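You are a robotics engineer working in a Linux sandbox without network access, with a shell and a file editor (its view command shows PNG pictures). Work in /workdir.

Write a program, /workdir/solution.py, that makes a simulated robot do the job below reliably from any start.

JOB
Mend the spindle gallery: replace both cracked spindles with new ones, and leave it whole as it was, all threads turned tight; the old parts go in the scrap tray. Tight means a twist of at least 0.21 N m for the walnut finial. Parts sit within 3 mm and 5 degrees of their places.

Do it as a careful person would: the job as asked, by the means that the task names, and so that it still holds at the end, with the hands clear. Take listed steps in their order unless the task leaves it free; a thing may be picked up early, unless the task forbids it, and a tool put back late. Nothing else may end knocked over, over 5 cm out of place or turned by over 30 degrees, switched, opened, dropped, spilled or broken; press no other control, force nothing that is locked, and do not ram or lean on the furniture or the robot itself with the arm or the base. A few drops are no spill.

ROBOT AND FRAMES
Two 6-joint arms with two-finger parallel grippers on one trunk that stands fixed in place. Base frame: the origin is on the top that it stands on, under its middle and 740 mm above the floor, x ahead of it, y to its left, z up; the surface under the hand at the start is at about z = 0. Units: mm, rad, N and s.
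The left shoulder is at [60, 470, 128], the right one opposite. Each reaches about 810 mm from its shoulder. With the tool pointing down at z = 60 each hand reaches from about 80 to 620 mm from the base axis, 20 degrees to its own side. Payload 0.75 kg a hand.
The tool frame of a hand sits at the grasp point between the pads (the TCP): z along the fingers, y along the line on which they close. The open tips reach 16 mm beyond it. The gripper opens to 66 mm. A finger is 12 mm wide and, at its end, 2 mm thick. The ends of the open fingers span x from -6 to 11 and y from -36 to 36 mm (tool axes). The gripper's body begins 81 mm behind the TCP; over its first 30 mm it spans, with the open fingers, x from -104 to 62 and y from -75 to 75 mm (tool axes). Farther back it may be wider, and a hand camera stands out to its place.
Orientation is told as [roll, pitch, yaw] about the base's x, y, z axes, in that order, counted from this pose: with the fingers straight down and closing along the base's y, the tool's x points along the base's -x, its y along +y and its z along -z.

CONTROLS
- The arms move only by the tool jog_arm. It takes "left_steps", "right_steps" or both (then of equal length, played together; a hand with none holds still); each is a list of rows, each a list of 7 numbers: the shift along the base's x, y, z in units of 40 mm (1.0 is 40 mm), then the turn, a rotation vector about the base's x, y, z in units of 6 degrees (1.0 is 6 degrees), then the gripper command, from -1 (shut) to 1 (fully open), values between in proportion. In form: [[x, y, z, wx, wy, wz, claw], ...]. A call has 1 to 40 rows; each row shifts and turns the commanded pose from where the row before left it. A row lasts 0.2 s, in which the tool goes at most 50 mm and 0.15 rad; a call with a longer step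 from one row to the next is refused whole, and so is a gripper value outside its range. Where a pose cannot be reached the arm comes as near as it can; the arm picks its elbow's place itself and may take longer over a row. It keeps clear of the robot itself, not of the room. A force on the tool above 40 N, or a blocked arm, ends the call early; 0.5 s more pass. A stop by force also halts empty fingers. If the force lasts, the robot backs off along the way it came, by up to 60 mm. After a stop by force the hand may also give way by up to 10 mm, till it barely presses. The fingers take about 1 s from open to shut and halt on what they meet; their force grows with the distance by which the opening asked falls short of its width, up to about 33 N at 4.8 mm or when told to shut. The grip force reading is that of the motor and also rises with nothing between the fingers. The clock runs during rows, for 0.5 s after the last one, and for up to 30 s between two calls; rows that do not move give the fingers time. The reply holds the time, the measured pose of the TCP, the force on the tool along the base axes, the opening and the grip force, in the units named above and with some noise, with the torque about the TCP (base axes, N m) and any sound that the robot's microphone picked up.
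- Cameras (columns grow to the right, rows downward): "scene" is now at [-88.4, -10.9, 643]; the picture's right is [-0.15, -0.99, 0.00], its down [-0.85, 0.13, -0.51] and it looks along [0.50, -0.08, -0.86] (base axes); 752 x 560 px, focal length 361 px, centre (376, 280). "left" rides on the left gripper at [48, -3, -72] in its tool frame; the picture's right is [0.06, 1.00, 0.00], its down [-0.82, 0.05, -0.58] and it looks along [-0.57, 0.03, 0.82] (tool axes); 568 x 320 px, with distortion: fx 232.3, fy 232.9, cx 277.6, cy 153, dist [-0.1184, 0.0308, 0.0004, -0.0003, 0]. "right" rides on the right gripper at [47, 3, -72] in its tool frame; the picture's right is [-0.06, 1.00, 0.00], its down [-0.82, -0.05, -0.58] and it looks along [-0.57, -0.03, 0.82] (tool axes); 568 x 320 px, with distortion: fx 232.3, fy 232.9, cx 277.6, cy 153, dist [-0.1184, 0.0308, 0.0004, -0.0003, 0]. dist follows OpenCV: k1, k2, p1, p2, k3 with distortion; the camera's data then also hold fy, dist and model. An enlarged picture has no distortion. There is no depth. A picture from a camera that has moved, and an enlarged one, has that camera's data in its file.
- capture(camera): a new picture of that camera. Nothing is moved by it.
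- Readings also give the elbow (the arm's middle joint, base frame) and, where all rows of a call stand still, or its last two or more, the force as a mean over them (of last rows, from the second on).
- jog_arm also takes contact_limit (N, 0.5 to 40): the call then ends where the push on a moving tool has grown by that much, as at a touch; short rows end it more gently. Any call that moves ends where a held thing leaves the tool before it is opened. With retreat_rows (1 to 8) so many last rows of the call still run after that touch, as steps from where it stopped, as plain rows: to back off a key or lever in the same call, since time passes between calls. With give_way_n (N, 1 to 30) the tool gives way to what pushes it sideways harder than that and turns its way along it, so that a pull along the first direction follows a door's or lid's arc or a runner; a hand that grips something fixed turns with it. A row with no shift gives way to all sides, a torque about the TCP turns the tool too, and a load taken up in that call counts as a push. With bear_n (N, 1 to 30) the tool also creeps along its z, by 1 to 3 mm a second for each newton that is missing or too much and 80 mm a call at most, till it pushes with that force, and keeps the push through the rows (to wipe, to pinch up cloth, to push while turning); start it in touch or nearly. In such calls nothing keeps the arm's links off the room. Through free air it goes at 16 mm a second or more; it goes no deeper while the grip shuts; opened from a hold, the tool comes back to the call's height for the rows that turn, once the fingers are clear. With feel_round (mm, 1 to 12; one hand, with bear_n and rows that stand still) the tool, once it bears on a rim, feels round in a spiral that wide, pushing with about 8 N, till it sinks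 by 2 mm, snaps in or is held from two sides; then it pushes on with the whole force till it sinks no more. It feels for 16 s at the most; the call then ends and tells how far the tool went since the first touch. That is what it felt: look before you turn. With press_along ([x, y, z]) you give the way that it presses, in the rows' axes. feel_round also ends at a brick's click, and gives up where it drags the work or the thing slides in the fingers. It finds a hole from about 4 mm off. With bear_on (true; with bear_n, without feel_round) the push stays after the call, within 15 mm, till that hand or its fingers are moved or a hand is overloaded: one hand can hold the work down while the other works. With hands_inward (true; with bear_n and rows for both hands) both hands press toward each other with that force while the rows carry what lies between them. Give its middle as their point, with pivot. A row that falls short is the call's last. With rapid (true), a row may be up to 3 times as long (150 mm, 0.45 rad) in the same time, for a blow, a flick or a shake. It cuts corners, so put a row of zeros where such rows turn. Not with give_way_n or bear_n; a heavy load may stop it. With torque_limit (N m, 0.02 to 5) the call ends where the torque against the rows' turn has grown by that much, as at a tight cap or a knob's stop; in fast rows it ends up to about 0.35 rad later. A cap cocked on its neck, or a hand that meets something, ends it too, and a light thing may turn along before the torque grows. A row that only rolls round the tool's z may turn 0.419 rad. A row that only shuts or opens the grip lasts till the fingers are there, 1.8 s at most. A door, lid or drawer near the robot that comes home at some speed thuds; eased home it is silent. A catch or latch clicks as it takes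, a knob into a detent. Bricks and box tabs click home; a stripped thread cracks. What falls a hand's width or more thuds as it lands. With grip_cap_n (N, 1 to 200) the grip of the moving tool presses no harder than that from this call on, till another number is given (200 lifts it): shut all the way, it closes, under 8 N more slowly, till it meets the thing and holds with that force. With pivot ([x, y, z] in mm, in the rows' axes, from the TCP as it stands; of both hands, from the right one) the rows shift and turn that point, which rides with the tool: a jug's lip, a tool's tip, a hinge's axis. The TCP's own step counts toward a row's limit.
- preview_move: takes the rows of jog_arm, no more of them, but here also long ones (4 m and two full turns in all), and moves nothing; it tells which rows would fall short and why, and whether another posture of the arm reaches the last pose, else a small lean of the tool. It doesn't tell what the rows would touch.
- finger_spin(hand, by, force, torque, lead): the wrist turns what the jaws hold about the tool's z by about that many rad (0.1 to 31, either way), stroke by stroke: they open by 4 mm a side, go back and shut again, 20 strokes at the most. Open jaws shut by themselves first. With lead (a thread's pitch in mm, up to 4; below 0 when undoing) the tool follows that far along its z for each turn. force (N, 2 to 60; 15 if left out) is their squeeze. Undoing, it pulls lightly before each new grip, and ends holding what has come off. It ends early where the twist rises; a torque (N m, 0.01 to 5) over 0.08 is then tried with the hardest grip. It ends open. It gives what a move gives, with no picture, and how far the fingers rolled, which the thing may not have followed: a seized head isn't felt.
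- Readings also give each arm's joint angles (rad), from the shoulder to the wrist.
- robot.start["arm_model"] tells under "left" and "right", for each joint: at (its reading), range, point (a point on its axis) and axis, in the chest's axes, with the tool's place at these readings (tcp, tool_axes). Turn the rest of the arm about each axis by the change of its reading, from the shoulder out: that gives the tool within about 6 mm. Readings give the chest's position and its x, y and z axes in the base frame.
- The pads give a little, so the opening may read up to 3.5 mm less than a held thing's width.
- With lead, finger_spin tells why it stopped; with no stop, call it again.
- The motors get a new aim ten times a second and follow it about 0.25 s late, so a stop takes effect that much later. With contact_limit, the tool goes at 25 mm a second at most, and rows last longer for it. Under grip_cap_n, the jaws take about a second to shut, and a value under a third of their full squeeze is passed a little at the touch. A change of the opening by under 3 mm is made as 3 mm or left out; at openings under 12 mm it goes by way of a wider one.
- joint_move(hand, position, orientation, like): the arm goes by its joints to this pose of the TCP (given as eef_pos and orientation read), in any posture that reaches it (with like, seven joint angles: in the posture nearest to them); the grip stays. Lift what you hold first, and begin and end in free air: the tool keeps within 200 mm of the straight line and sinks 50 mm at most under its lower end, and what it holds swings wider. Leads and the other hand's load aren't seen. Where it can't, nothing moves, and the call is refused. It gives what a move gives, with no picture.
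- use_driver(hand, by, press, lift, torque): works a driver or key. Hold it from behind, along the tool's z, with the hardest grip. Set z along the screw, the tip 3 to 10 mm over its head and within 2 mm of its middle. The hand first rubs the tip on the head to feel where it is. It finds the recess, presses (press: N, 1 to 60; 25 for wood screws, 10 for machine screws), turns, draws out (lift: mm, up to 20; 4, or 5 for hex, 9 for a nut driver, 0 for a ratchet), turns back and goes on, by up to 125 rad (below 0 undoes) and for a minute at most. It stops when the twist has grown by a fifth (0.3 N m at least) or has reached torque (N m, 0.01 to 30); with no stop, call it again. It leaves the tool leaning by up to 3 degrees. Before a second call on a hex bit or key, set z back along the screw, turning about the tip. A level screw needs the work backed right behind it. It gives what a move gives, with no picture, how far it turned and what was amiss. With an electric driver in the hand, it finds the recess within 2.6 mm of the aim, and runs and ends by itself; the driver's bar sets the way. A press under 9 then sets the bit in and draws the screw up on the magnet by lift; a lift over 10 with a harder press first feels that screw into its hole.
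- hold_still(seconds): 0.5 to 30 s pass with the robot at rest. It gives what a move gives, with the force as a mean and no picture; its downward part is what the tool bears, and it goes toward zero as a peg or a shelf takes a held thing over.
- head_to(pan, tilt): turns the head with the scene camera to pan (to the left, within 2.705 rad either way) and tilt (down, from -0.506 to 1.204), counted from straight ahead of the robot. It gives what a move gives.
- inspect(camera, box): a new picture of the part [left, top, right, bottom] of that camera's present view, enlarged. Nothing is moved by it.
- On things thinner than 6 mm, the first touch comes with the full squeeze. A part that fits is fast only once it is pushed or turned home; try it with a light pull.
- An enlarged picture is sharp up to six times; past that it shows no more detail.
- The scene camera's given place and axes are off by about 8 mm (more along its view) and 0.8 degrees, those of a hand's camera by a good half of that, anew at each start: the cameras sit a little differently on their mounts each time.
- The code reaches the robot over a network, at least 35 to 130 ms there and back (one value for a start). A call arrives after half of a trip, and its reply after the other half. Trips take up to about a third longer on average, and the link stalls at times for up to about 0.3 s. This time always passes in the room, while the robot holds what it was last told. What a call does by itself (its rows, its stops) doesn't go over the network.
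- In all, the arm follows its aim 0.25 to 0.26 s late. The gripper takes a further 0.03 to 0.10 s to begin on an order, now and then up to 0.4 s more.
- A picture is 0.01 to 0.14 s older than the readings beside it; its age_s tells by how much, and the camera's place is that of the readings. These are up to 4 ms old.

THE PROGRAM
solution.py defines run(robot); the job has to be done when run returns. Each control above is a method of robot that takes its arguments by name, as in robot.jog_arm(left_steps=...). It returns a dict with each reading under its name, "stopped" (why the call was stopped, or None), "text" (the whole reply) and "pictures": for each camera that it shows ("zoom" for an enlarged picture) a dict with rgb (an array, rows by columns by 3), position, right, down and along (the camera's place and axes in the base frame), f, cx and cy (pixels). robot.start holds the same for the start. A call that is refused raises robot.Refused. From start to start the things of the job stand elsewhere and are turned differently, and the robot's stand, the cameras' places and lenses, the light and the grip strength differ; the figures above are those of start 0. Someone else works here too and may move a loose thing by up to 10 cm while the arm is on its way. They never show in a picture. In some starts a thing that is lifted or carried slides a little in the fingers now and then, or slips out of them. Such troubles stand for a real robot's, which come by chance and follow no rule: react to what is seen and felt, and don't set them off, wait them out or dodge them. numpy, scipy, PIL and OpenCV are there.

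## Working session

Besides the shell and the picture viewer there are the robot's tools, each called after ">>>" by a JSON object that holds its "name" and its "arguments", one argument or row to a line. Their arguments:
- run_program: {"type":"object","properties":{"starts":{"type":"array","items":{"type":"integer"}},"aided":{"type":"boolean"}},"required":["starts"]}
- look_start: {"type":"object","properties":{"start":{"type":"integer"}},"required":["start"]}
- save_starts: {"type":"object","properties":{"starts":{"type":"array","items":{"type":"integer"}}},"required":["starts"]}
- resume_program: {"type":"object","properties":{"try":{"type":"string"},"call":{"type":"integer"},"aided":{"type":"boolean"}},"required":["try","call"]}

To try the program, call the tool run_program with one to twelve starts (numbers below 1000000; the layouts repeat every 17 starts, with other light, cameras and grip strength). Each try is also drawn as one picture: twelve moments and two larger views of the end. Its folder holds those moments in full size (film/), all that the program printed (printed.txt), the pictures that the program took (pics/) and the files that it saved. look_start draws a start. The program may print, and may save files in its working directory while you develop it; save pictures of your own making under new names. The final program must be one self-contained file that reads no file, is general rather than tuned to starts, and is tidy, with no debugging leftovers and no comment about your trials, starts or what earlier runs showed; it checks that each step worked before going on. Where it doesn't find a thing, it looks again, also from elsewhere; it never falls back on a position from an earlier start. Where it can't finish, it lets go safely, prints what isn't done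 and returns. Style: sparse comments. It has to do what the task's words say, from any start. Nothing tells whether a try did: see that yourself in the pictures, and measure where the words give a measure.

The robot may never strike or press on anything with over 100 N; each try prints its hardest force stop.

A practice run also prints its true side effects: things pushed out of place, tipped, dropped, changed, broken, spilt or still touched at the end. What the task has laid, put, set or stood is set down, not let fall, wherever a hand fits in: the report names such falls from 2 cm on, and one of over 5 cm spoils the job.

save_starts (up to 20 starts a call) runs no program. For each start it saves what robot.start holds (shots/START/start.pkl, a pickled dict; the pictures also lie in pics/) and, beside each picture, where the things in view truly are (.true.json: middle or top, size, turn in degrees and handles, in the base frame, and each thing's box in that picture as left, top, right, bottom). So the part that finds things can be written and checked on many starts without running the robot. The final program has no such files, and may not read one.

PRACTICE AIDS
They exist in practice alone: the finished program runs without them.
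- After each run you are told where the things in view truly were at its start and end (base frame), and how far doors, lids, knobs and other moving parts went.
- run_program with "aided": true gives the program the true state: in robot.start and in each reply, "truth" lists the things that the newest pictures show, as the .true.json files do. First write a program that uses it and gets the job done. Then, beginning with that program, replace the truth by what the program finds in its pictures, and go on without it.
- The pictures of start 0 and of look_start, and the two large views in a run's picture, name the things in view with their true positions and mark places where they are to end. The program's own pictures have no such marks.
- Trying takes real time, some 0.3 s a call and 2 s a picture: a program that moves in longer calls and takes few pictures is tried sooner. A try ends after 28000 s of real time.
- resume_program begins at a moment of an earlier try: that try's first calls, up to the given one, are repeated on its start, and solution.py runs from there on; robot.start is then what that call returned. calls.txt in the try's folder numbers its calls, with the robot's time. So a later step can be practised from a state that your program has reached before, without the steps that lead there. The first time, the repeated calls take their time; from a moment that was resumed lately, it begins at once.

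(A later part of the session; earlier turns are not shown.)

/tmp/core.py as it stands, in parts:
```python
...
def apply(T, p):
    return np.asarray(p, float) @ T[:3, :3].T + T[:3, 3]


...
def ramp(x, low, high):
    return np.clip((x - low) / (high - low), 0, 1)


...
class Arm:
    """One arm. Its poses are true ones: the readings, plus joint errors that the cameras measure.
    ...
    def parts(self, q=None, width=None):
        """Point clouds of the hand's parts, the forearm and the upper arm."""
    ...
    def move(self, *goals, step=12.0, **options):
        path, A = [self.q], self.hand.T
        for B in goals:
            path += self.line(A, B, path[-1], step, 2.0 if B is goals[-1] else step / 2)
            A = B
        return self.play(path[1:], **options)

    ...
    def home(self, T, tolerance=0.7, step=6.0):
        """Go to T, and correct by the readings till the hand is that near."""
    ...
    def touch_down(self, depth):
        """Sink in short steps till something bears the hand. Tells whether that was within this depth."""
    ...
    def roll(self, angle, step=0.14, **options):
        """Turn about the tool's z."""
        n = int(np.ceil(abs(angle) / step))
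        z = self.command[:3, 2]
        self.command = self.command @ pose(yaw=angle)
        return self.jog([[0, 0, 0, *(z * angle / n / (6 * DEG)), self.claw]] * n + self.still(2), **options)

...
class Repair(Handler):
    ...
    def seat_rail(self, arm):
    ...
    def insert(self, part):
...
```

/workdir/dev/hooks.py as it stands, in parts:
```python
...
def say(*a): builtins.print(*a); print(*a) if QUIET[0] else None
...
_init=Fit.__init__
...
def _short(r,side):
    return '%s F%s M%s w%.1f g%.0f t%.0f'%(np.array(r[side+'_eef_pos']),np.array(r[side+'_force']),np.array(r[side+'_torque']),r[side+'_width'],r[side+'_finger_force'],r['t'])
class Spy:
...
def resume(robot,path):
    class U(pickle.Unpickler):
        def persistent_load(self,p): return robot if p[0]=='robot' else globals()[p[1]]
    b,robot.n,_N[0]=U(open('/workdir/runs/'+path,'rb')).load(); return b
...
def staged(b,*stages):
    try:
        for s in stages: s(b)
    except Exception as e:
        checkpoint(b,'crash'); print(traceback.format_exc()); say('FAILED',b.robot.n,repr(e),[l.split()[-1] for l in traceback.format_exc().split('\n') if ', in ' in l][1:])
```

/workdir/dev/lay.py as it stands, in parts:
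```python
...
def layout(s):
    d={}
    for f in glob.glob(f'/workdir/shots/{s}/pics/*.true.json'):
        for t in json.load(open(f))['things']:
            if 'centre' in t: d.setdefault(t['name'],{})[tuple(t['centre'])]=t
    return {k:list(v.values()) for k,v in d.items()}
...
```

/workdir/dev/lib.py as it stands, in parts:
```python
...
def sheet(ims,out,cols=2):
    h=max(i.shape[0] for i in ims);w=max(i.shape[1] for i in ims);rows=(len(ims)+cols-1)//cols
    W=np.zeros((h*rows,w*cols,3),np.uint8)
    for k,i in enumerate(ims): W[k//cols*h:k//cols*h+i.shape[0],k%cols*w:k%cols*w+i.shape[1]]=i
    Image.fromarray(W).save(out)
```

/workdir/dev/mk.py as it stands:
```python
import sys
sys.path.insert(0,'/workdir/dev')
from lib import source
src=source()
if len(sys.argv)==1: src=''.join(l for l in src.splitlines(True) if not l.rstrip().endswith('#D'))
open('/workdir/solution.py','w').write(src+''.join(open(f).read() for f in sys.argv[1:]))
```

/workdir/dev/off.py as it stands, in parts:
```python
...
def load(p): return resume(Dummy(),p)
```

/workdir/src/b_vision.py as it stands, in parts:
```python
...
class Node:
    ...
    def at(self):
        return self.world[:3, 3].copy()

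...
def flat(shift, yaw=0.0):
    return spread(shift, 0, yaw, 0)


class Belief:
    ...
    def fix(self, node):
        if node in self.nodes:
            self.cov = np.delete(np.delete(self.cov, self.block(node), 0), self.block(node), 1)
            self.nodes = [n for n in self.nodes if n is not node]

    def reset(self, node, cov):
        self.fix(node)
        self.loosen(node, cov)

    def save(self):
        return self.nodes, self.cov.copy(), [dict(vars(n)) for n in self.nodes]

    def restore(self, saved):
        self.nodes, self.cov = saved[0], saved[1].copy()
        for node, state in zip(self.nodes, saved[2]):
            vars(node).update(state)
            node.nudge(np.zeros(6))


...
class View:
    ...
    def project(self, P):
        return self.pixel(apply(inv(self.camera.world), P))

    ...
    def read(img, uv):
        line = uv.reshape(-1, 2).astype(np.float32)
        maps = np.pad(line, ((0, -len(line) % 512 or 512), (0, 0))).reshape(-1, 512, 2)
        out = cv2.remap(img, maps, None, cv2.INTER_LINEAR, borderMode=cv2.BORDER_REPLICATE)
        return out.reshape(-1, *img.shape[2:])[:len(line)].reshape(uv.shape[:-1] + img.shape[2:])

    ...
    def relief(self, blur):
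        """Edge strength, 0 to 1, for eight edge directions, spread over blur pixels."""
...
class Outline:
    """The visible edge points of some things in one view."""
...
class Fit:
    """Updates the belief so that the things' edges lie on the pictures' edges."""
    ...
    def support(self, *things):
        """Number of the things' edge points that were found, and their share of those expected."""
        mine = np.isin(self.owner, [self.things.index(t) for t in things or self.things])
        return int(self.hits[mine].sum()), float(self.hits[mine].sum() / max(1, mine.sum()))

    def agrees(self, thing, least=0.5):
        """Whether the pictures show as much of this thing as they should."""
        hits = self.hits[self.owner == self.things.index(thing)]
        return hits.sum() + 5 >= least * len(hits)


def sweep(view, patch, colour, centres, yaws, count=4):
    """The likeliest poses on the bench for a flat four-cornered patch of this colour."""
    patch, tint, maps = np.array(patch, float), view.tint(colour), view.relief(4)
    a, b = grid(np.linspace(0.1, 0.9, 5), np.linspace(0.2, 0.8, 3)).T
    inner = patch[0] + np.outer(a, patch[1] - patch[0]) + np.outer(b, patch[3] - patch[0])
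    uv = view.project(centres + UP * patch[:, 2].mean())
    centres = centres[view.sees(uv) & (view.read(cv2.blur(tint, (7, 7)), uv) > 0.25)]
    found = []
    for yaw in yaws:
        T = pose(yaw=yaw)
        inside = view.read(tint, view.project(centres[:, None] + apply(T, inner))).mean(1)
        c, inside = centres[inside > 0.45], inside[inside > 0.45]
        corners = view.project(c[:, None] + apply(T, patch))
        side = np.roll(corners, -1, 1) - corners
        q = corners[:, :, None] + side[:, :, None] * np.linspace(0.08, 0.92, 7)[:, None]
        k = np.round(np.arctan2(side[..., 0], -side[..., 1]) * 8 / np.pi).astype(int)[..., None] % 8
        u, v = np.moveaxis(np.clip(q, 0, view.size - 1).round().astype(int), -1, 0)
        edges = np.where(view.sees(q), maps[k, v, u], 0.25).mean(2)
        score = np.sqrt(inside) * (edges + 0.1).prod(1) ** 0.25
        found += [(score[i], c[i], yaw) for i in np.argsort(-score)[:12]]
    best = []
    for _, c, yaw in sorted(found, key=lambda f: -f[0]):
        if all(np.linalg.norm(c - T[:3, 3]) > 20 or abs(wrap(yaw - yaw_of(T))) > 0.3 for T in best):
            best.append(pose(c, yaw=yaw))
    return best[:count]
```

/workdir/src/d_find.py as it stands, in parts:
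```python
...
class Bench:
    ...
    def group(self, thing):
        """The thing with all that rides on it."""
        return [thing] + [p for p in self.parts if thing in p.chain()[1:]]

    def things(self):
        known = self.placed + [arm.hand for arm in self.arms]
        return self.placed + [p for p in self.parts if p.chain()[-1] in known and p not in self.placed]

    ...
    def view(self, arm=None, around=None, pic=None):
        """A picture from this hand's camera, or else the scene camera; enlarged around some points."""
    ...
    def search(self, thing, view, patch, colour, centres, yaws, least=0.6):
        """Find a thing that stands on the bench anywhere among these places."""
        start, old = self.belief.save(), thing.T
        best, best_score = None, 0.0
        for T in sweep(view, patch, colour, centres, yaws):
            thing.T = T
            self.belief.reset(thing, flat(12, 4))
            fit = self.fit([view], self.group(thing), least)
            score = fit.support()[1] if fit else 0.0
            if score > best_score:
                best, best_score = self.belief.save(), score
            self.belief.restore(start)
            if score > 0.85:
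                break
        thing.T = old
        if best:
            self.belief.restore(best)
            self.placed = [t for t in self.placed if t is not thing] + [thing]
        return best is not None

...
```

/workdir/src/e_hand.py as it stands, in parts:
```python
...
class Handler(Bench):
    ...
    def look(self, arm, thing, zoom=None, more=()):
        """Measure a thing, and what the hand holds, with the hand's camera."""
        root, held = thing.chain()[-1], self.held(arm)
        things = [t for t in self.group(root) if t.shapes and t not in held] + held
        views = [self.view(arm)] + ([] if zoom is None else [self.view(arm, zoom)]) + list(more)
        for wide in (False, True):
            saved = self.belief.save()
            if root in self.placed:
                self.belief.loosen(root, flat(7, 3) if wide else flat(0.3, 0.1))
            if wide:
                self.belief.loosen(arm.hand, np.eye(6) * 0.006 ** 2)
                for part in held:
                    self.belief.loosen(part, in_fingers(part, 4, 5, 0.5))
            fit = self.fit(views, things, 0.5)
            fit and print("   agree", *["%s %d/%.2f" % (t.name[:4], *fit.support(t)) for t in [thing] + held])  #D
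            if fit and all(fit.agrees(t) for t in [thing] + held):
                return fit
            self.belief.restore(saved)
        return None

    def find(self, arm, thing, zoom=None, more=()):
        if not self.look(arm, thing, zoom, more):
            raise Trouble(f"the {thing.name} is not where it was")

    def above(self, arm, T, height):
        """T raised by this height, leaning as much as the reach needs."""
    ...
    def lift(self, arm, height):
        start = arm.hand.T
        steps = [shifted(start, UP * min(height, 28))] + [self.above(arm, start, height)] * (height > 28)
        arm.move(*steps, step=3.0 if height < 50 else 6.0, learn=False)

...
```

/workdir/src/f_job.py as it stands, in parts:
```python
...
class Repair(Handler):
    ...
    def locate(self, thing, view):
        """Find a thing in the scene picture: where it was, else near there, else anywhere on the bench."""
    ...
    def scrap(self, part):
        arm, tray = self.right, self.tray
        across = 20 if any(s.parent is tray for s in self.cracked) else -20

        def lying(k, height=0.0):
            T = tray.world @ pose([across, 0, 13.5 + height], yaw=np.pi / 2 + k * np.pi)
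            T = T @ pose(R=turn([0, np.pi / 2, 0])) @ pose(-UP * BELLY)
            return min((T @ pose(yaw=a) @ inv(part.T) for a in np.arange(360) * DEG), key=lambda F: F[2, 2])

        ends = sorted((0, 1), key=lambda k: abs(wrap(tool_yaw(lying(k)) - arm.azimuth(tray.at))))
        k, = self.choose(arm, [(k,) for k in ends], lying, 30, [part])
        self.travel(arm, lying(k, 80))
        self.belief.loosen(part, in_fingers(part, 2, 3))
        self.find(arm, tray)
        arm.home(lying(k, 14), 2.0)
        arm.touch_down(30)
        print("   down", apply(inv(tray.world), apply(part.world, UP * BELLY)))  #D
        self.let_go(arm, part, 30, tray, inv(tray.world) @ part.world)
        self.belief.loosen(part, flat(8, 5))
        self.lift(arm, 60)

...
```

View /tmp/a.png

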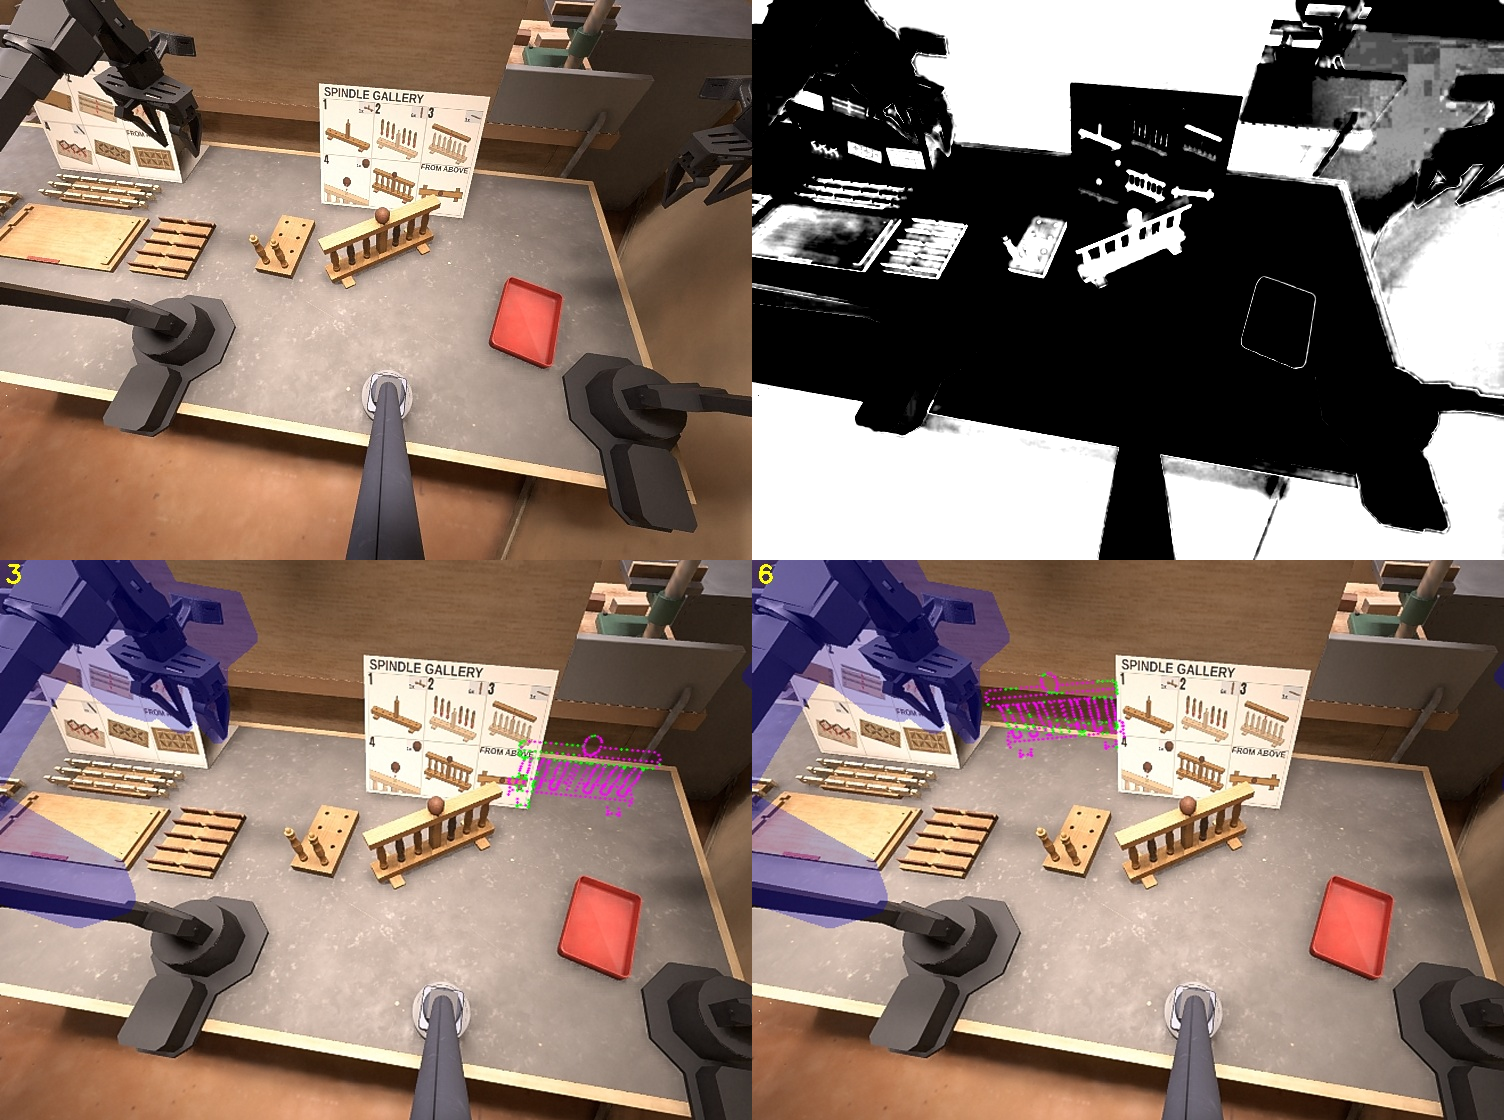

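```bash
cd /workdir/runs; grep -n "STEP start_thread" -A45 042_start1005/log.txt | cut -c1-220; echo; grep -n "STEP take_rail" -A22 042_start1016/log.txt | tail -42 | cut -c1-330; tail -8 042_start1016/calls.txt | cut -c1-300
```

```text
276:STEP start_thread 370
277-CHECKPOINT 370_start_thread call 370
278-  fit 97 ['left '] finial 48/1.00 gallery 20/0.59 handrai 50/0.86 spindle 0/0.00 z 1.0
279-   agree gall 20/0.59 fini 48/1.00
280-  fit 98 ['left '] finial 44/0.90 gallery 0/0.00 handrai 71/0.89 spindle 0/0.00 z 1.1
281-   agree gall 0/0.00 fini 44/0.90
282-  fit 99 ['left '] finial 44/0.92 gallery 0/0.00 handrai 70/0.89 spindle 0/0.00 z 0.6
283-   agree gall 0/0.00 fini 44/0.92
284-TROUBLE 380 start_thread the gallery is not where it was
285-Traceback (most recent call last):
286-  File "solution.py", line 1827, in work
287-    step[0](*step[1:])
288-    ~~~~~~~^^^^^^^^^^^
289-  File "solution.py", line 1564, in start_thread
290-    self.lower_in(arm, part, UP * RAIL_TOP, over, STUD_TOP - RAIL_TOP, lambda: self.find(arm, self.base), 5, first_turn)
291-    ~~~~~~~~~~~~~^^^^^^^^^^^^^^^^^^^^^^^^^^^^^^^^^^^^^^^^^^^^^^^^^^^^^^^^^^^^^^^^^^^^^^^^^^^^^^^^^^^^^^^^^^^^^^^^^^^^^^^
292-  File "solution.py", line 1529, in lower_in
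293-    watch()
294-    ~~~~~^^
295-  File "solution.py", line 1564, in <lambda>
296-    self.lower_in(arm, part, UP * RAIL_TOP, over, STUD_TOP - RAIL_TOP, lambda: self.find(arm, self.base), 5, first_turn)
297-                                                                               ~~~~~~~~~^^^^^^^^^^^^^^^^
298-  File "solution.py", line 1148, in find
299-    raise Trouble(f"the {thing.name} is not where it was")
300-<run_path>.Trouble: the gallery is not where it was
301-
302-CHECKPOINT crash call 381
303-Traceback (most recent call last):
304-  File "solution.py", line 1827, in work
305-    step[0](*step[1:])
306-    ~~~~~~~^^^^^^^^^^^
307-  File "solution.py", line 1564, in start_thread
308-    self.lower_in(arm, part, UP * RAIL_TOP, over, STUD_TOP - RAIL_TOP, lambda: self.find(arm, self.base), 5, first_turn)
309-    ~~~~~~~~~~~~~^^^^^^^^^^^^^^^^^^^^^^^^^^^^^^^^^^^^^^^^^^^^^^^^^^^^^^^^^^^^^^^^^^^^^^^^^^^^^^^^^^^^^^^^^^^^^^^^^^^^^^^
310-  File "solution.py", line 1529, in lower_in
311-    watch()
312-    ~~~~~^^
313-  File "solution.py", line 1564, in <lambda>
314-    self.lower_in(arm, part, UP * RAIL_TOP, over, STUD_TOP - RAIL_TOP, lambda: self.find(arm, self.base), 5, first_turn)
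315-                                                                               ~~~~~~~~~^^^^^^^^^^^^^^^^
316-  File "solution.py", line 1148, in find
317-    raise Trouble(f"the {thing.name} is not where it was")
318-<run_path>.Trouble: the gallery is not where it was
319-
320-During handling of the above exception, another exception occurred:
321-

87-   agree hand 154/0.97
88-  fit 30 ['left '] gallery 33/0.97 handrai 216/0.96 spindle 0/0.00 z 0.5
89-   agree hand 216/0.96
90-   miss [ 1.51 -0.31  0.67] [0.42 0.39 0.48]
91-STEP put_aside 114
92-CHECKPOINT 114_put_aside call 114
93-   spot [150. 220.   0.] 170.0
94-  fit 31 ['left '] handrai 207/1.00 z 0.4
95-   agree hand 207/1.00 hand 207/1.00
96-   down [151.54 217.57  -0.45]
97-  fit 32 ['left '] handrai 160/0.99 z 0.4
98-   agree hand 160/0.99
99-STEP find_cracked 126
100-CHECKPOINT 126_find_cracked call 126
101-  fit 33 ['scenez'] gallery 368/0.90 spindle 634/0.94 z 0.5
102-   warmth [0.9  0.55 0.97 0.63 1.03 0.85]
103-STEP pull 128
104-CHECKPOINT 128_pull call 128
--
203:STEP take_rail 262
204-CHECKPOINT 262_take_rail call 262
205-  fit 67 ['left '] handrai 111/0.98 z 0.9
206-   agree hand 111/0.98
207-  fit 68 ['left '] handrai 166/0.99 z 0.4
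208-   agree hand 166/0.99
209-  fit 69 ['left '] handrai 233/1.00 z 0.6
210-   agree hand 233/1.00
211-   miss [ 0.22 -0.77 -0.75] [ 0.13  0.52 -0.24]
212-STEP seat_rail 274
213-CHECKPOINT 274_seat_rail call 274
214- #275 jog_arm {} [188.5 171.2 125.5] F[ 0.3 -1.3  1.2] M[0.19 0.12 0.01] w0.0 g22 t614 | stopped in row 4 (left hand): the held thing left the tool; the commanded pose is now the measured one | []
215-TROUBLE 275 seat_rail the left hand has lost its load
216-Traceback (most recent call last):
217-  File "solution.py", line 1827, in work
218-    step[0](*step[1:])
219-    ~~~~~~~^^^^^^^^^^^
220-  File "solution.py", line 1619, in seat_rail
221-    self.travel(arm, self.above(arm, over(30, k, aside), 20))
222-    ~~~~~~~~~~~^^^^^^^^^^^^^^^^^^^^^^^^^^^^^^^^^^^^^^^^^^^^^^
223-  File "solution.py", line 1070, in travel
224-    stopped = arm.swing(*best[1:])
225-  File "solution.py", line 873, in swing
269 600.2 s capture
270 602.1 s jog_arm
271 604.0 s jog_arm
272 606.0 s jog_arm
273 607.4 s jog_arm
274 612.0 s jog_arm
275 613.9 s jog_arm
276 614.9 s jog_arm
```

```bash
cd /workdir; cat > dev/x10.py <<'E'

def run(robot):
    robot=Spy(robot); b=resume(robot,'042_start1016/ck_274_seat_rail.pkl')
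    jog=Arm.jog
    def slow(self,rows,**o):
        say('rows',len(rows),np.array(rows[:6]))
        for i in range(8):
            r=robot.jog_arm(**{self.side+'_steps':rows[i:i+1]})
            say(_short(r,self.side),r['stopped'])
            robot.inspect(camera='scene',box=[150,150,450,373])
        raise RuntimeError
    Arm.jog=slow
    staged(b,lambda b:b.seat_rail(b.left))
E
python3 dev/mk.py dev/hooks.py dev/x10.py
```

```text
(no output)
```

>>> {"name": "resume_program", "arguments": {
  "try": "042_start1016",
  "call": 274
}}

```text
start 1016: the program ran to its end; ended at 621 s after 16 calls; force stops 0; side effects: none; picture: runs/043_start1016/film.png
truly, at the start (base frame, mm): oak rail base middle [236.0, 65.0, 77.0], turned -162.0 degrees; oak spindle middle [356.0, 103.0, 78.0], turned -162.0 degrees; oak spindle middle [319.0, 358.0, 70.0], turned -107.0 degrees; oak spindle middle [276.0, 77.0, 78.0], turned -162.0 degrees; oak spindle middle [305.0, 310.0, 70.0], turned -107.0 degrees; oak spindle middle [116.0, 26.0, 78.0], turned -162.0 degrees; oak handrail middle [236.0, 65.0, 135.0], turned -162.0 degrees; walnut finial middle [236.0, 65.0, 161.0], turned -162.0 degrees; cracked spindle middle [316.0, 90.0, 78.0], turned -162.0 degrees; scrap tray top [268.0, -332.0, 4.0], turned -72.0 degrees; spindle holder middle [378.0, 314.0, 11.0], turned -107.0 degrees; scrap tray middle [268.0, -332.0, 15.0], turned -72.0 degrees; leaflet middle [536.0, 1.0, 133.0], turned -98.0 degrees; walnut brace middle [333.0, 575.0, 18.0], turned -90.0 degrees; walnut brace middle [295.0, 575.0, 18.0], turned -90.0 degrees; walnut brace middle [371.0, 575.0, 18.0], turned -90.0 degrees
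truly, at the end (base frame, mm): 
rows 15 [[ 0.27 -0.42  0.39  0.08  0.04  0.53 -1.  ]
 [ 0.25 -0.34  0.41 -0.    0.    0.52 -1.  ]
 [ 0.24 -0.3   0.42 -0.    0.01  0.52 -1.  ]
 [ 0.24 -0.27  0.43 -0.    0.01  0.52 -1.  ]
 [ 0.24 -0.24  0.43 -0.    0.01  0.52 -1.  ]
 [ 0.23 -0.2   0.44 -0.    0.01  0.52 -1.  ]]
[163.2 204.3  81.3] F[-1.9  3.4 -1.7] M[-0.27 -0.18 -0.02] w0.0 g23 t614 stopped in row 1 (left hand): the held thing left the tool; the commanded pose is now the measured one
[169.8 194.8  94.2] F[ 1.8 -4.3  2.4] M[0.25 0.18 0.  ] w0.0 g23 t615 stopped in row 1 (left hand): the held thing left the tool; the commanded pose is now the measured one
[177.7 184.4 110.6] F[-3.3  6.4 -2.5] M[-0.22 -0.14 -0.05] w0.0 g23 t616 None
[188.2 173.4 127.6] F[-3.8  6.7 -1.8] M[-0.17 -0.02 -0.02] w0.0 g22 t617 None
[196.6 164.5 144.7] F[-3.6  7.6 -2.8] M[-0.18 -0.13 -0.05] w0.0 g22 t618 None
[206.  155.8 162. ] F[-4.6  6.8 -3.2] M[-0.21 -0.15 -0.05] w0.0 g23 t619 None
[214.4 147.3 179.5] F[-3.1  7.4 -2.3] M[-0.18 -0.18 -0.04] w0.0 g23 t620 None
[218.5 144.2 189.5] F[-4.2  7.8 -3.7] M[-0.29 -0.11 -0.03] w0.0 g23 t621 None
FAILED 290 RuntimeError() ['<lambda>', 'seat_rail', 'travel', 'swing', 'play', 'play', 'slow']
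```

```bash
cd /workdir; ls runs/043_start1016/pics runs/043_start1016/film; cat runs/043_start1016/calls.txt | tail -20; python3 - <<'E'
import sys,glob; sys.path.insert(0,'dev')
from lib import *
f=sorted(glob.glob('runs/043_start1016/pics/*zoom.png'))
ims=[np.array(Image.open(x).convert('RGB')) for x in f[:2]]
ims+=[cv2.resize(cv2.imread('runs/042_start1016/fit069_0.jpg')[...,::-1],(752,424))]
g=sorted(glob.glob('runs/043_start1016/pics/*_left.png'))
ims+=[np.array(Image.open(x).convert('RGB')) for x in g[:1]]
sheet(ims,'/tmp/a.png')
E
```

```text
runs/043_start1016/film:
00_0s.png
01_23s.png
02_57s.png
03_84s.png
04_109s.png
05_139s.png
06_196s.png
07_249s.png
08_320s.png
09_400s.png
10_526s.png
11_621s.png

runs/043_start1016/pics:
322_zoom.json
322_zoom.png
324_zoom.json
324_zoom.png
327_zoom.json
327_zoom.png
329_zoom.json
329_zoom.png
331_zoom.json
331_zoom.png
333_zoom.json
333_zoom.png
335_zoom.json
335_zoom.png
337_zoom.json
337_zoom.png
271 604.0 s jog_arm
272 606.0 s jog_arm
273 607.4 s jog_arm
274 612.0 s jog_arm
275 613.8 s jog_arm
276 613.9 s inspect
277 615.0 s jog_arm
278 615.1 s inspect
279 616.0 s jog_arm
280 616.0 s inspect
281 617.0 s jog_arm
282 617.0 s inspect
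283 617.9 s jog_arm
284 618.0 s inspect
285 618.8 s jog_arm
286 618.9 s inspect
287 619.7 s jog_arm
288 619.8 s inspect
289 620.7 s jog_arm
290 620.8 s inspect
```

View /tmp/a.png

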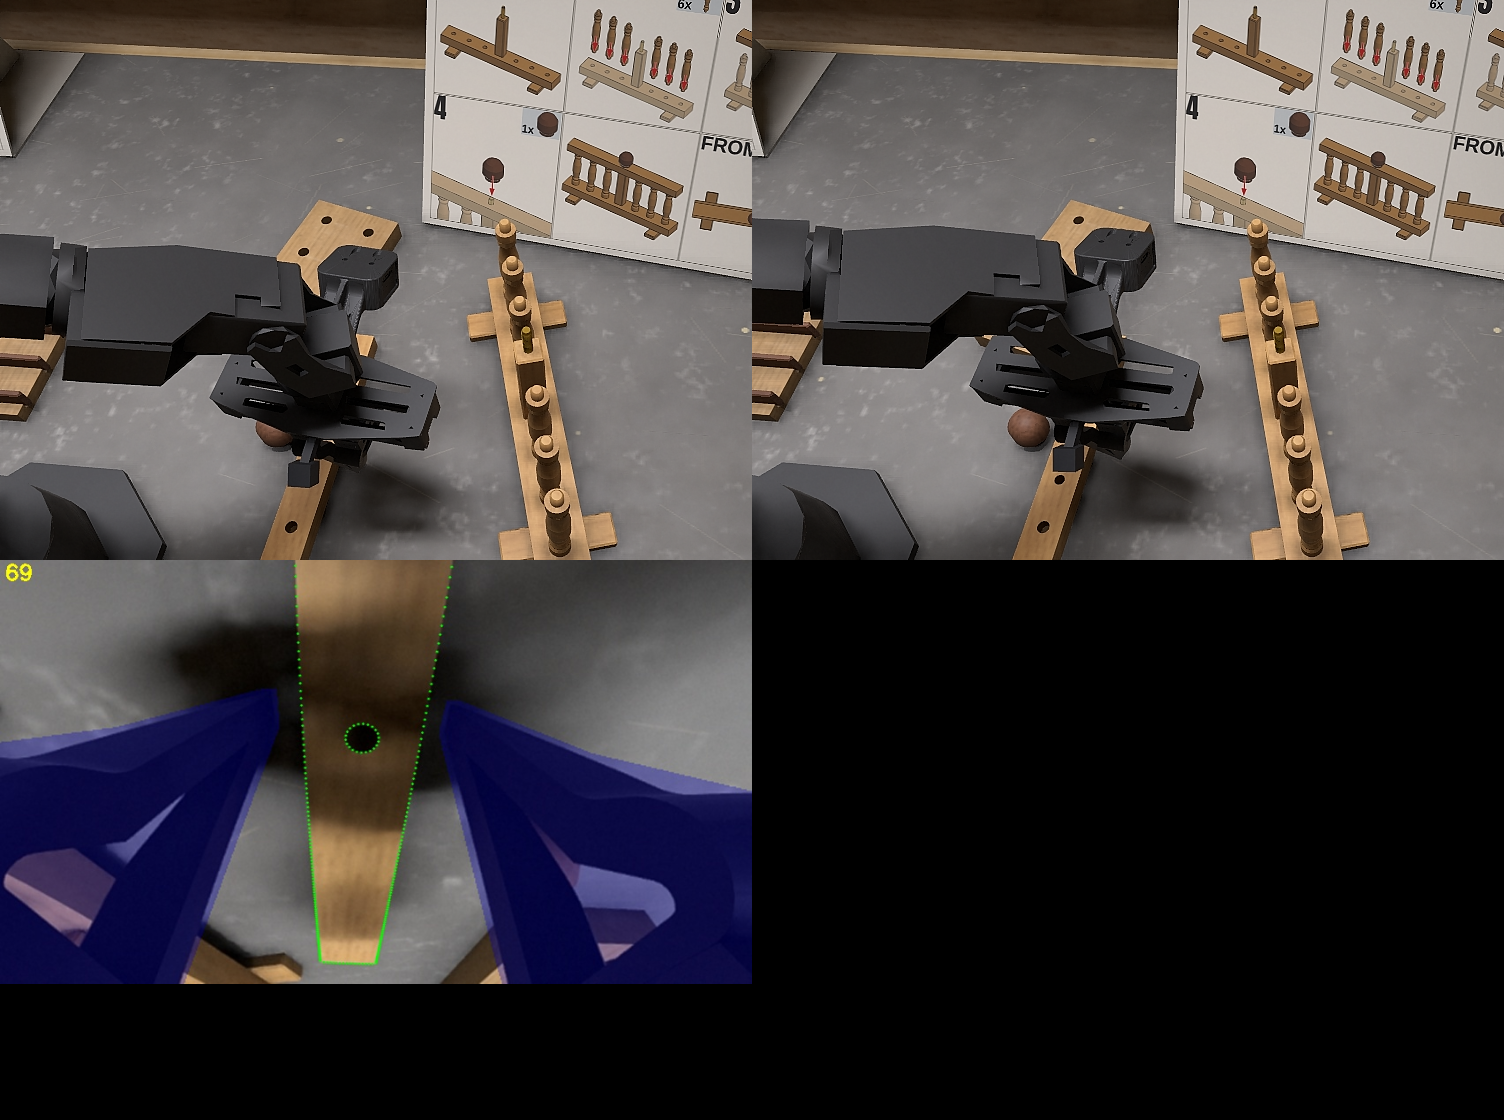

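```bash
cd /workdir; cat > dev/x10.py <<'E'

def run(robot):
    robot=Spy(robot); say(_short(robot.start,'left'))
    for i in range(5):
        r=robot.capture(camera='left'); say(_short(r,'left'))
        r=robot.hold_still(seconds=0.5); say(_short(r,'left'),r['stopped'],r['text'][-200:] if i==1 else '')
E
python3 dev/mk.py dev/hooks.py dev/x10.py
```

```text
(no output)
```

>>> {"name": "resume_program", "arguments": {
  "try": "042_start1016",
  "call": 274
}}

```text
start 1016: the program crashed; ended at 612 s after 1 calls; force stops 0; side effects: gallery top is still touched; picture: runs/044_start1016/film.png
truly, at the start (base frame, mm): oak rail base middle [236.0, 65.0, 77.0], turned -162.0 degrees; oak spindle middle [356.0, 103.0, 78.0], turned -162.0 degrees; oak spindle middle [319.0, 358.0, 70.0], turned -107.0 degrees; oak spindle middle [276.0, 77.0, 78.0], turned -162.0 degrees; oak spindle middle [305.0, 310.0, 70.0], turned -107.0 degrees; oak spindle middle [116.0, 26.0, 78.0], turned -162.0 degrees; oak handrail middle [236.0, 65.0, 135.0], turned -162.0 degrees; walnut finial middle [236.0, 65.0, 161.0], turned -162.0 degrees; cracked spindle middle [316.0, 90.0, 78.0], turned -162.0 degrees; scrap tray top [268.0, -332.0, 4.0], turned -72.0 degrees; spindle holder middle [378.0, 314.0, 11.0], turned -107.0 degrees; scrap tray middle [268.0, -332.0, 15.0], turned -72.0 degrees; leaflet middle [536.0, 1.0, 133.0], turned -98.0 degrees; walnut brace middle [333.0, 575.0, 18.0], turned -90.0 degrees; walnut brace middle [295.0, 575.0, 18.0], turned -90.0 degrees; walnut brace middle [371.0, 575.0, 18.0], turned -90.0 degrees
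truly, at the end (base frame, mm): oak rail base middle [243.0, 73.0, 77.0], turned -164.0 degrees; oak spindle middle [364.0, 108.0, 78.0], turned -164.0 degrees; oak spindle middle [323.0, 96.0, 78.0], turned -113.0 degrees; oak spindle middle [283.0, 85.0, 78.0], turned -164.0 degrees; oak spindle middle [202.0, 62.0, 78.0], turned 159.0 degrees; oak spindle middle [162.0, 50.0, 78.0], turned -164.0 degrees; oak spindle middle [121.0, 39.0, 78.0], turned -164.0 degrees; oak handrail middle [151.0, 219.0, 52.0], turned 171.0 degrees; cracked spindle middle [265.0, -313.0, 13.0], turned 108.0 degrees; cracked spindle middle [274.0, -344.0, 13.0], turned 108.0 degrees; scrap tray top [269.0, -326.0, 4.0], turned -72.0 degrees; spindle holder middle [377.0, 313.0, 11.0], turned -106.0 degrees; scrap tray middle [269.0, -326.0, 15.0], turned -72.0 degrees; walnut brace middle [219.0, 575.0, 18.0], turned -90.0 degrees; walnut brace middle [257.0, 575.0, 18.0], turned -90.0 degrees; walnut brace middle [371.0, 575.0, 18.0], turned -90.0 degrees
[153.4 221.1  62.4] F[ 2.2 -5.3 -0.2] M[0.28 0.13 0.06] w32.0 g32 t612
Traceback (most recent call last):
  File "solution.py", line 1919, in run
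    r=robot.capture(camera='left'); say(_short(r,'left'))
                                        ~~~~~~^^^^^^^^^^
  File "solution.py", line 1866, in _short
    return '%s F%s M%s w%.1f g%.0f t%.0f'%(np.array(r[side+'_eef_pos']),np.array(r[side+'_force']),np.array(r[side+'_torque']),r[side+'_width'],r[side+'_finger_force'],r['t'])
                                                    ~^^^^^^^^^^^^^^^^^
KeyError: 'left_eef_pos'
```

```bash
cd /workdir; cat > dev/x10.py <<'E'

def run(robot):
    robot=Spy(robot); say(_short(robot.start,'left'))
    for i in range(6):
        r=robot.capture(camera='left')
        r=robot.hold_still(seconds=0.5); say(_short(r,'left'),r['stopped'])
    for i in range(4):
        r=robot.jog_arm(left_steps=[[0,0,0.2,0,0,0,-1]]); say(_short(r,'left'),r['stopped'])
        r=robot.capture(camera='left')
E
python3 dev/mk.py dev/hooks.py dev/x10.py
```

```text
(no output)
```

>>> {"name": "resume_program", "arguments": {
  "try": "042_start1016",
  "call": 274
}}

```text
start 1016: the program ran to its end; ended at 623 s after 20 calls; force stops 0; side effects: none; picture: runs/045_start1016/film.png
truly, at the start (base frame, mm): oak rail base middle [236.0, 65.0, 77.0], turned -162.0 degrees; oak spindle middle [356.0, 103.0, 78.0], turned -162.0 degrees; oak spindle middle [319.0, 358.0, 70.0], turned -107.0 degrees; oak spindle middle [276.0, 77.0, 78.0], turned -162.0 degrees; oak spindle middle [305.0, 310.0, 70.0], turned -107.0 degrees; oak spindle middle [116.0, 26.0, 78.0], turned -162.0 degrees; oak handrail middle [236.0, 65.0, 135.0], turned -162.0 degrees; walnut finial middle [236.0, 65.0, 161.0], turned -162.0 degrees; cracked spindle middle [316.0, 90.0, 78.0], turned -162.0 degrees; scrap tray top [268.0, -332.0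, 4.0], turned -72.0 degrees; spindle holder middle [378.0, 314.0, 11.0], turned -107.0 degrees; scrap tray middle [268.0, -332.0, 15.0], turned -72.0 degrees; leaflet middle [536.0, 1.0, 133.0], turned -98.0 degrees; walnut brace middle [333.0, 575.0, 18.0], turned -90.0 degrees; walnut brace middle [295.0, 575.0, 18.0], turned -90.0 degrees; walnut brace middle [371.0, 575.0, 18.0], turned -90.0 degrees
truly, at the end (base frame, mm): oak rail base middle [243.0, 73.0, 77.0], turned -164.0 degrees; oak spindle middle [364.0, 108.0, 78.0], turned -164.0 degrees; oak spindle middle [323.0, 96.0, 78.0], turned -113.0 degrees; oak spindle middle [283.0, 85.0, 78.0], turned -164.0 degrees; oak spindle middle [202.0, 62.0, 78.0], turned 159.0 degrees; oak spindle middle [162.0, 50.0, 78.0], turned -164.0 degrees; oak spindle middle [121.0, 39.0, 78.0], turned -164.0 degrees; oak handrail middle [153.0, 242.0, 9.0], turned 172.0 degrees; walnut finial middle [210.0, 279.0, 17.0], turned -33.0 degrees; cracked spindle middle [265.0, -313.0, 13.0], turned 108.0 degrees; cracked spindle middle [274.0, -344.0, 13.0], turned 108.0 degrees; scrap tray top [269.0, -326.0, 4.0], turned -72.0 degrees; spindle holder middle [377.0, 313.0, 11.0], turned -106.0 degrees; scrap tray middle [269.0, -326.0, 15.0], turned -72.0 degrees; walnut brace middle [219.0, 575.0, 18.0], turned -90.0 degrees; walnut brace middle [257.0, 575.0, 18.0], turned -90.0 degrees
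[153.4 221.1  62.4] F[ 2.2 -5.3 -0.2] M[0.28 0.13 0.06] w32.0 g32 t612
[153.3 221.3  62.3] F[ 1.9 -4.6 -0.4] M[0.25 0.14 0.03] w32.0 g33 t613 None
[153.3 221.4  62.2] F[ 0.9 -4.1 -0.5] M[0.23 0.14 0.04] w32.0 g33 t614 None
[153.3 221.5  62.2] F[ 1.8 -3.7 -0.9] M[0.21 0.12 0.01] w32.0 g33 t616 None
[153.3 221.6  62.1] F[ 1.9 -4.1 -0.8] M[0.18 0.1  0.02] w32.0 g33 t617 None
[153.2 221.6  62.1] F[ 0.5 -3.3 -0.7] M[0.14 0.08 0.03] w32.0 g33 t618 None
[152.9 221.7  62.4] F[ 1.1 -3.8 -0.9] M[0.19 0.1  0.01] w32.0 g33 t619 None
[152.4 223.3  65.1] F[ 0.1 -1.9 -8.3] M[-0.3  -0.08  0.02] w32.0 g34 t620 None
[152.1 222.9  73. ] F[ 1.1 -1.  -8.6] M[-0.25 -0.08 -0.03] w32.0 g33 t621 None
[152.3 222.   80.9] F[ 1.8 -1.7 -5.8] M[-0.33 -0.08 -0.02] w28.2 g0 t622 None
[152.3 222.1  82.8] F[-1.   2.7 -0.8] M[-0.12 -0.11  0.  ] w0.0 g23 t623 stopped in row 1 (left hand): the held thing left the tool; the commanded pose is now the measured one
```

```bash
cd /workdir/runs; for d in 041_* 042_*; do echo -n "$d "; awk '/^STEP/{s=$2} /^   down/{ if(s!="seat_rail"){ gsub(/[\[\]]/," "); printf "%s:%s ", substr(s,1,5), $4 } }' $d/log.txt; echo; done; grep -h "force" 041_start2/log.txt 042_start1007/log.txt | cut -c1-260
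```

```text
041_start10 set_f:-0.5 put_a:0.55 scrap:18.59 scrap:15.77 
041_start11 set_f:-0.19 put_a:0.94 scrap:15.4 scrap:15.65 
041_start14 set_f:-1.62 put_a:-2.33 scrap:16.59 scrap:15.66 
041_start15 set_f:-1.25 put_a:0.52 scrap:19.92 scrap:14.73 
041_start2 set_f:-0.32 put_a:-2.74 scrap:15.04 scrap:14.65 
041_start3 set_f:1.59 put_a:3.57 
041_start4 set_f:1.02 put_a:2.98 
041_start5 set_f:-3.76 put_a:0.85 scrap:15.11 scrap:14.66 
041_start6 set_f:-0.92 put_a:0.79 scrap:15.08 scrap:15.18 
041_start7 set_f:-1.93 put_a:-0.1 scrap:16.72 scrap:15.04 
041_start8 set_f:-4.98 put_a:-0.24 scrap:16.48 scrap:16.59 
041_start9 set_f:-1.13 put_a:0.62 scrap:13.84 scrap:16.4 
042_start1003 set_f:-2.21 put_a:0.62 scrap:14.54 scrap:13.18 
042_start1004 set_f:-0.32 put_a:-0.34 scrap:14.11 scrap:13.57 
042_start1005 set_f:-1.99 put_a:-2.73 scrap:12.53 scrap:14.76 
042_start1006 set_f:3.12 put_a:3.2 scrap:14.63 scrap:14.35 
042_start1007 set_f:1.87 put_a:2.72 scrap:14.41 scrap:14.14 
042_start1008 
042_start1012 set_f:-1.35 put_a:0.6 scrap:16.36 scrap:15.41 
042_start1014 set_f:-0.65 put_a:1.19 scrap:13.7 scrap:14.34 
042_start1015 set_f:-1.54 put_a:0.1 scrap:15.61 scrap:14.58 
042_start1016 set_f:-1.11 put_a:-0.45 scrap:13.83 scrap:13.5 
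 #195 jog_arm {} [ 197.1 -320.5   20. ] F[-2.  -0.7  9.4] M[0.01 0.04 0.03] w17.4 g33 t445 | stopped in row 6 (right hand): the force on the tool passed its limit at 42 N (the readings are from after the stop); the commanded pose is now the measured one | ['st
 #196 jog_arm {} [ 139.  -295.7   20.7] F[0.5 0.5 8.3] M[-0.01  0.03  0.02] w17.3 g31 t457 | stopped in row 7 (right hand): the force on the tool passed its limit at 42 N (the readings are from after the stop); the commanded pose is now the measured one | []
```

```bash
cd /workdir; cp -r src src_v2; python3 - <<'E'
import re
def sub(f,a,b,n=1):
    s=open(f).read(); assert s.count(a)>=1,(f,a); open(f,'w').write(s.replace(a,b) if n==0 else s.replace(a,b,n))
V,F,H,J='src/b_vision.py','src/d_find.py','src/e_hand.py','src/f_job.py'
sub(V,'''    def agrees(self, thing, least=0.5):
        """Whether the pictures show as much of this thing as they should."""
        hits = self.hits[self.owner == self.things.index(thing)]
''','''    def agrees(self, *things, least=0.5):
        """Whether the pictures show as much of these things as they should."""
        hits = self.hits[np.isin(self.owner, [self.things.index(t) for t in things])]
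''')
sub(V,'''def sweep(view, patch, colour, centres, yaws, count=4):
    """The likeliest poses on the bench for a flat four-cornered patch of this colour."""
    patch, tint, maps = np.array(patch, float), view.tint(colour), view.relief(4)
''','''def sweep(view, patch, tint, centres, yaws, count=6):
    """The likeliest poses for a tinted four-cornered patch with bare bench round its foot."""
    patch, grey, maps = np.array(patch, float), view.tint("grey"), view.relief(4)
    ring = (patch + 30 * np.sign(patch)) * [1, 1, 0]
    ring = np.linspace(ring, np.roll(ring, 1, 0), 4, endpoint=False).reshape(-1, 3)
''')
sub(V,'''        score = np.sqrt(inside) * (edges + 0.1).prod(1) ** 0.25
''','''        bare = view.read(grey, view.project(c[:, None] + apply(T, ring))).mean(1)
        score = np.sqrt(inside) * (edges + 0.1).prod(1) ** 0.25 * (1 + ramp(bare, 0.2, 0.6))
''')
sub(V,'''    best = []
    for _, c, yaw in sorted(found, key=lambda f: -f[0]):
        if all(''','''    best, top = [], max([f[0] for f in found], default=0)
    for score, c, yaw in sorted(found, key=lambda f: -f[0]):
        if score > 0.7 * top and all(''')
sub(F,'''        for T in sweep(view, patch, colour, centres, yaws):
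            thing.T = T
            self.belief.reset(thing, flat(12, 4))
            fit = self.fit([view], self.group(thing), least)
            score = fit.support()[1] if fit else 0.0
            if score > best_score:
                best, best_score = self.belief.save(), score
            self.belief.restore(start)
            if score > 0.85:
                break
''','''        for T in sweep(view, patch, view.tint(colour), centres, yaws):
            thing.T = T
            self.belief.reset(thing, flat(12, 4))
            fit = self.fit([view], self.group(thing), least)
            count, share = fit.support() if fit else (0, 1)
            whole = len(Outline(view, self.group(thing)).P)
            if count > 0.4 * whole and 2 * count - count / share > best_score:
                best, best_score = self.belief.save(), 2 * count - count / share
            self.belief.restore(start)
            if count > 0.85 * whole:
                break
''')
sub(H,'''            if fit and all(fit.agrees(t) for t in [thing] + held):''','''            if fit and fit.agrees(*self.group(thing)) and all(fit.agrees(t) for t in held):''')
sub(H,'''[self.above(arm, start, height)] * (height > 28)''','''([self.above(arm, start, height)] if height > 28 else [])''')
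sub(J,'''        arm.home(lying(k, 14), 2.0)
        arm.touch_down(30)
''','''        arm.home(lying(k, 16), 1.5)
        self.find(arm, tray)
        arm.move(lying(k, 2), step=2.0, learn=False)
''')
E
cat > dev/an17.py <<'E'
from off import *
import glob,builtins,time,sys
from lay import layout
for f in sorted(glob.glob('/workdir/runs/04[12]_start*/')):
    cks=sorted(glob.glob(f+'ck_00?_*.pkl')) or [f+'ck_crash.pkl']
    b=load(cks[0][len('/workdir/runs/'):]); s=int(f.split('start')[1][:-1]); L=layout(s%17)
    b.placed=[b.stand]; b.parts=b.parts[:8]
    for t in (b.base,b.holder,b.tray,b.leaflet): b.belief.fix(t); t.T=np.eye(4)
    print=lambda *a:None; Fit.__init__=_init; t0=time.time(); out=[]
    n=[0]
    def cnt(self,*a,**k): n[0]+=1; _init(self,*a,**k)
    Fit.__init__=cnt
    for t,name in ((b.base,'oak rail base'),(b.holder,'spindle holder'),(b.tray,'scrap tray'),(b.leaflet,'leaflet')):
        n[0]=0; ok=b.locate(t,b.plain)
        out.append('%s %s n%d %.0f'%(t.name[:4],ok,n[0],np.linalg.norm(t.at[:2]-L[name][0]['centre'][:2]) if name in L else -1))
    builtins.print(s,out,'%.0fs'%(time.time()-t0))
E
cd dev; python3 an17.py
```

```text
Traceback (most recent call last):
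  File "/workdir/dev/an17.py", line 9, in <module>
    print=lambda *a:None; Fit.__init__=_init; t0=time.time(); out=[]
                                       ^^^^^
NameError: name '_init' is not defined. Did you mean: 'unit'?
```

```bash
cd /workdir/dev; sed -i 's/^from off import \*/import off; from off import *; _init=off._init; off.print=lambda *a:None/' an17.py; python3 an17.py
```

```text
10 ['gall True n1 3', 'hold True n3 4', 'scra True n1 5', 'leaf True n3 9'] 3s
11 ['gall True n1 7', 'hold True n1 9', 'scra True n1 7', 'leaf True n1 9'] 2s
14 ['gall True n1 6', 'hold True n1 8', 'scra True n1 6', 'leaf True n1 8'] 2s
15 ['gall True n2 6', 'hold True n1 5', 'scra True n1 7', 'leaf True n6 9'] 3s
2 ['gall True n1 5', 'hold True n1 8', 'scra True n1 4', 'leaf True n1 4'] 2s
3 ['gall True n1 3', 'hold True n1 4', 'scra True n1 6', 'leaf True n1 3'] 3s
4 ['gall True n1 4', 'hold True n1 2', 'scra True n1 5', 'leaf True n1 5'] 2s
5 ['gall True n1 6', 'hold True n1 11', 'scra True n1 2', 'leaf True n1 9'] 2s
6 ['gall True n1 11', 'hold True n1 10', 'scra True n1 13', 'leaf True n1 14'] 2s
7 ['gall True n1 9', 'hold True n1 6', 'scra True n1 9', 'leaf True n2 9'] 2s
8 ['gall True n2 36', 'hold True n1 34', 'scra True n1 39', 'leaf True n1 38'] 3s
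9 ['gall True n2 1', 'hold True n1 1', 'scra True n1 4', 'leaf True n1 4'] 2s
1003 ['gall True n1 5', 'hold True n1 7', 'scra True n1 8', 'leaf True n6 10'] 3s
1004 ['gall True n4 15', 'hold True n1 14', 'scra True n1 18', 'leaf True n1 18'] 3s
1005 ['gall True n1 4', 'hold True n1 6', 'scra True n1 5', 'leaf True n1 6'] 2s
1006 ['gall True n1 4', 'hold True n1 9', 'scra True n1 2', 'leaf True n1 7'] 3s
1007 ['gall True n1 6', 'hold True n1 10', 'scra True n1 1', 'leaf True n1 7'] 2s
1008 ['gall False n6 358', 'hold True n1 5', 'scra True n1 8', 'leaf True n1 9'] 3s
1012 ['gall True n1 12', 'hold True n1 13', 'scra True n1 11', 'leaf True n1 16'] 2s
1014 ['gall True n1 11', 'hold True n2 9', 'scra True n1 16', 'leaf True n6 10'] 3s
1015 ['gall True n1 4', 'hold True n1 3', 'scra True n1 -1', 'leaf True n1 -1'] 2s
1016 ['gall True n1 4', 'hold True n1 4', 'scra True n1 4', 'leaf True n1 -1'] 2s
```

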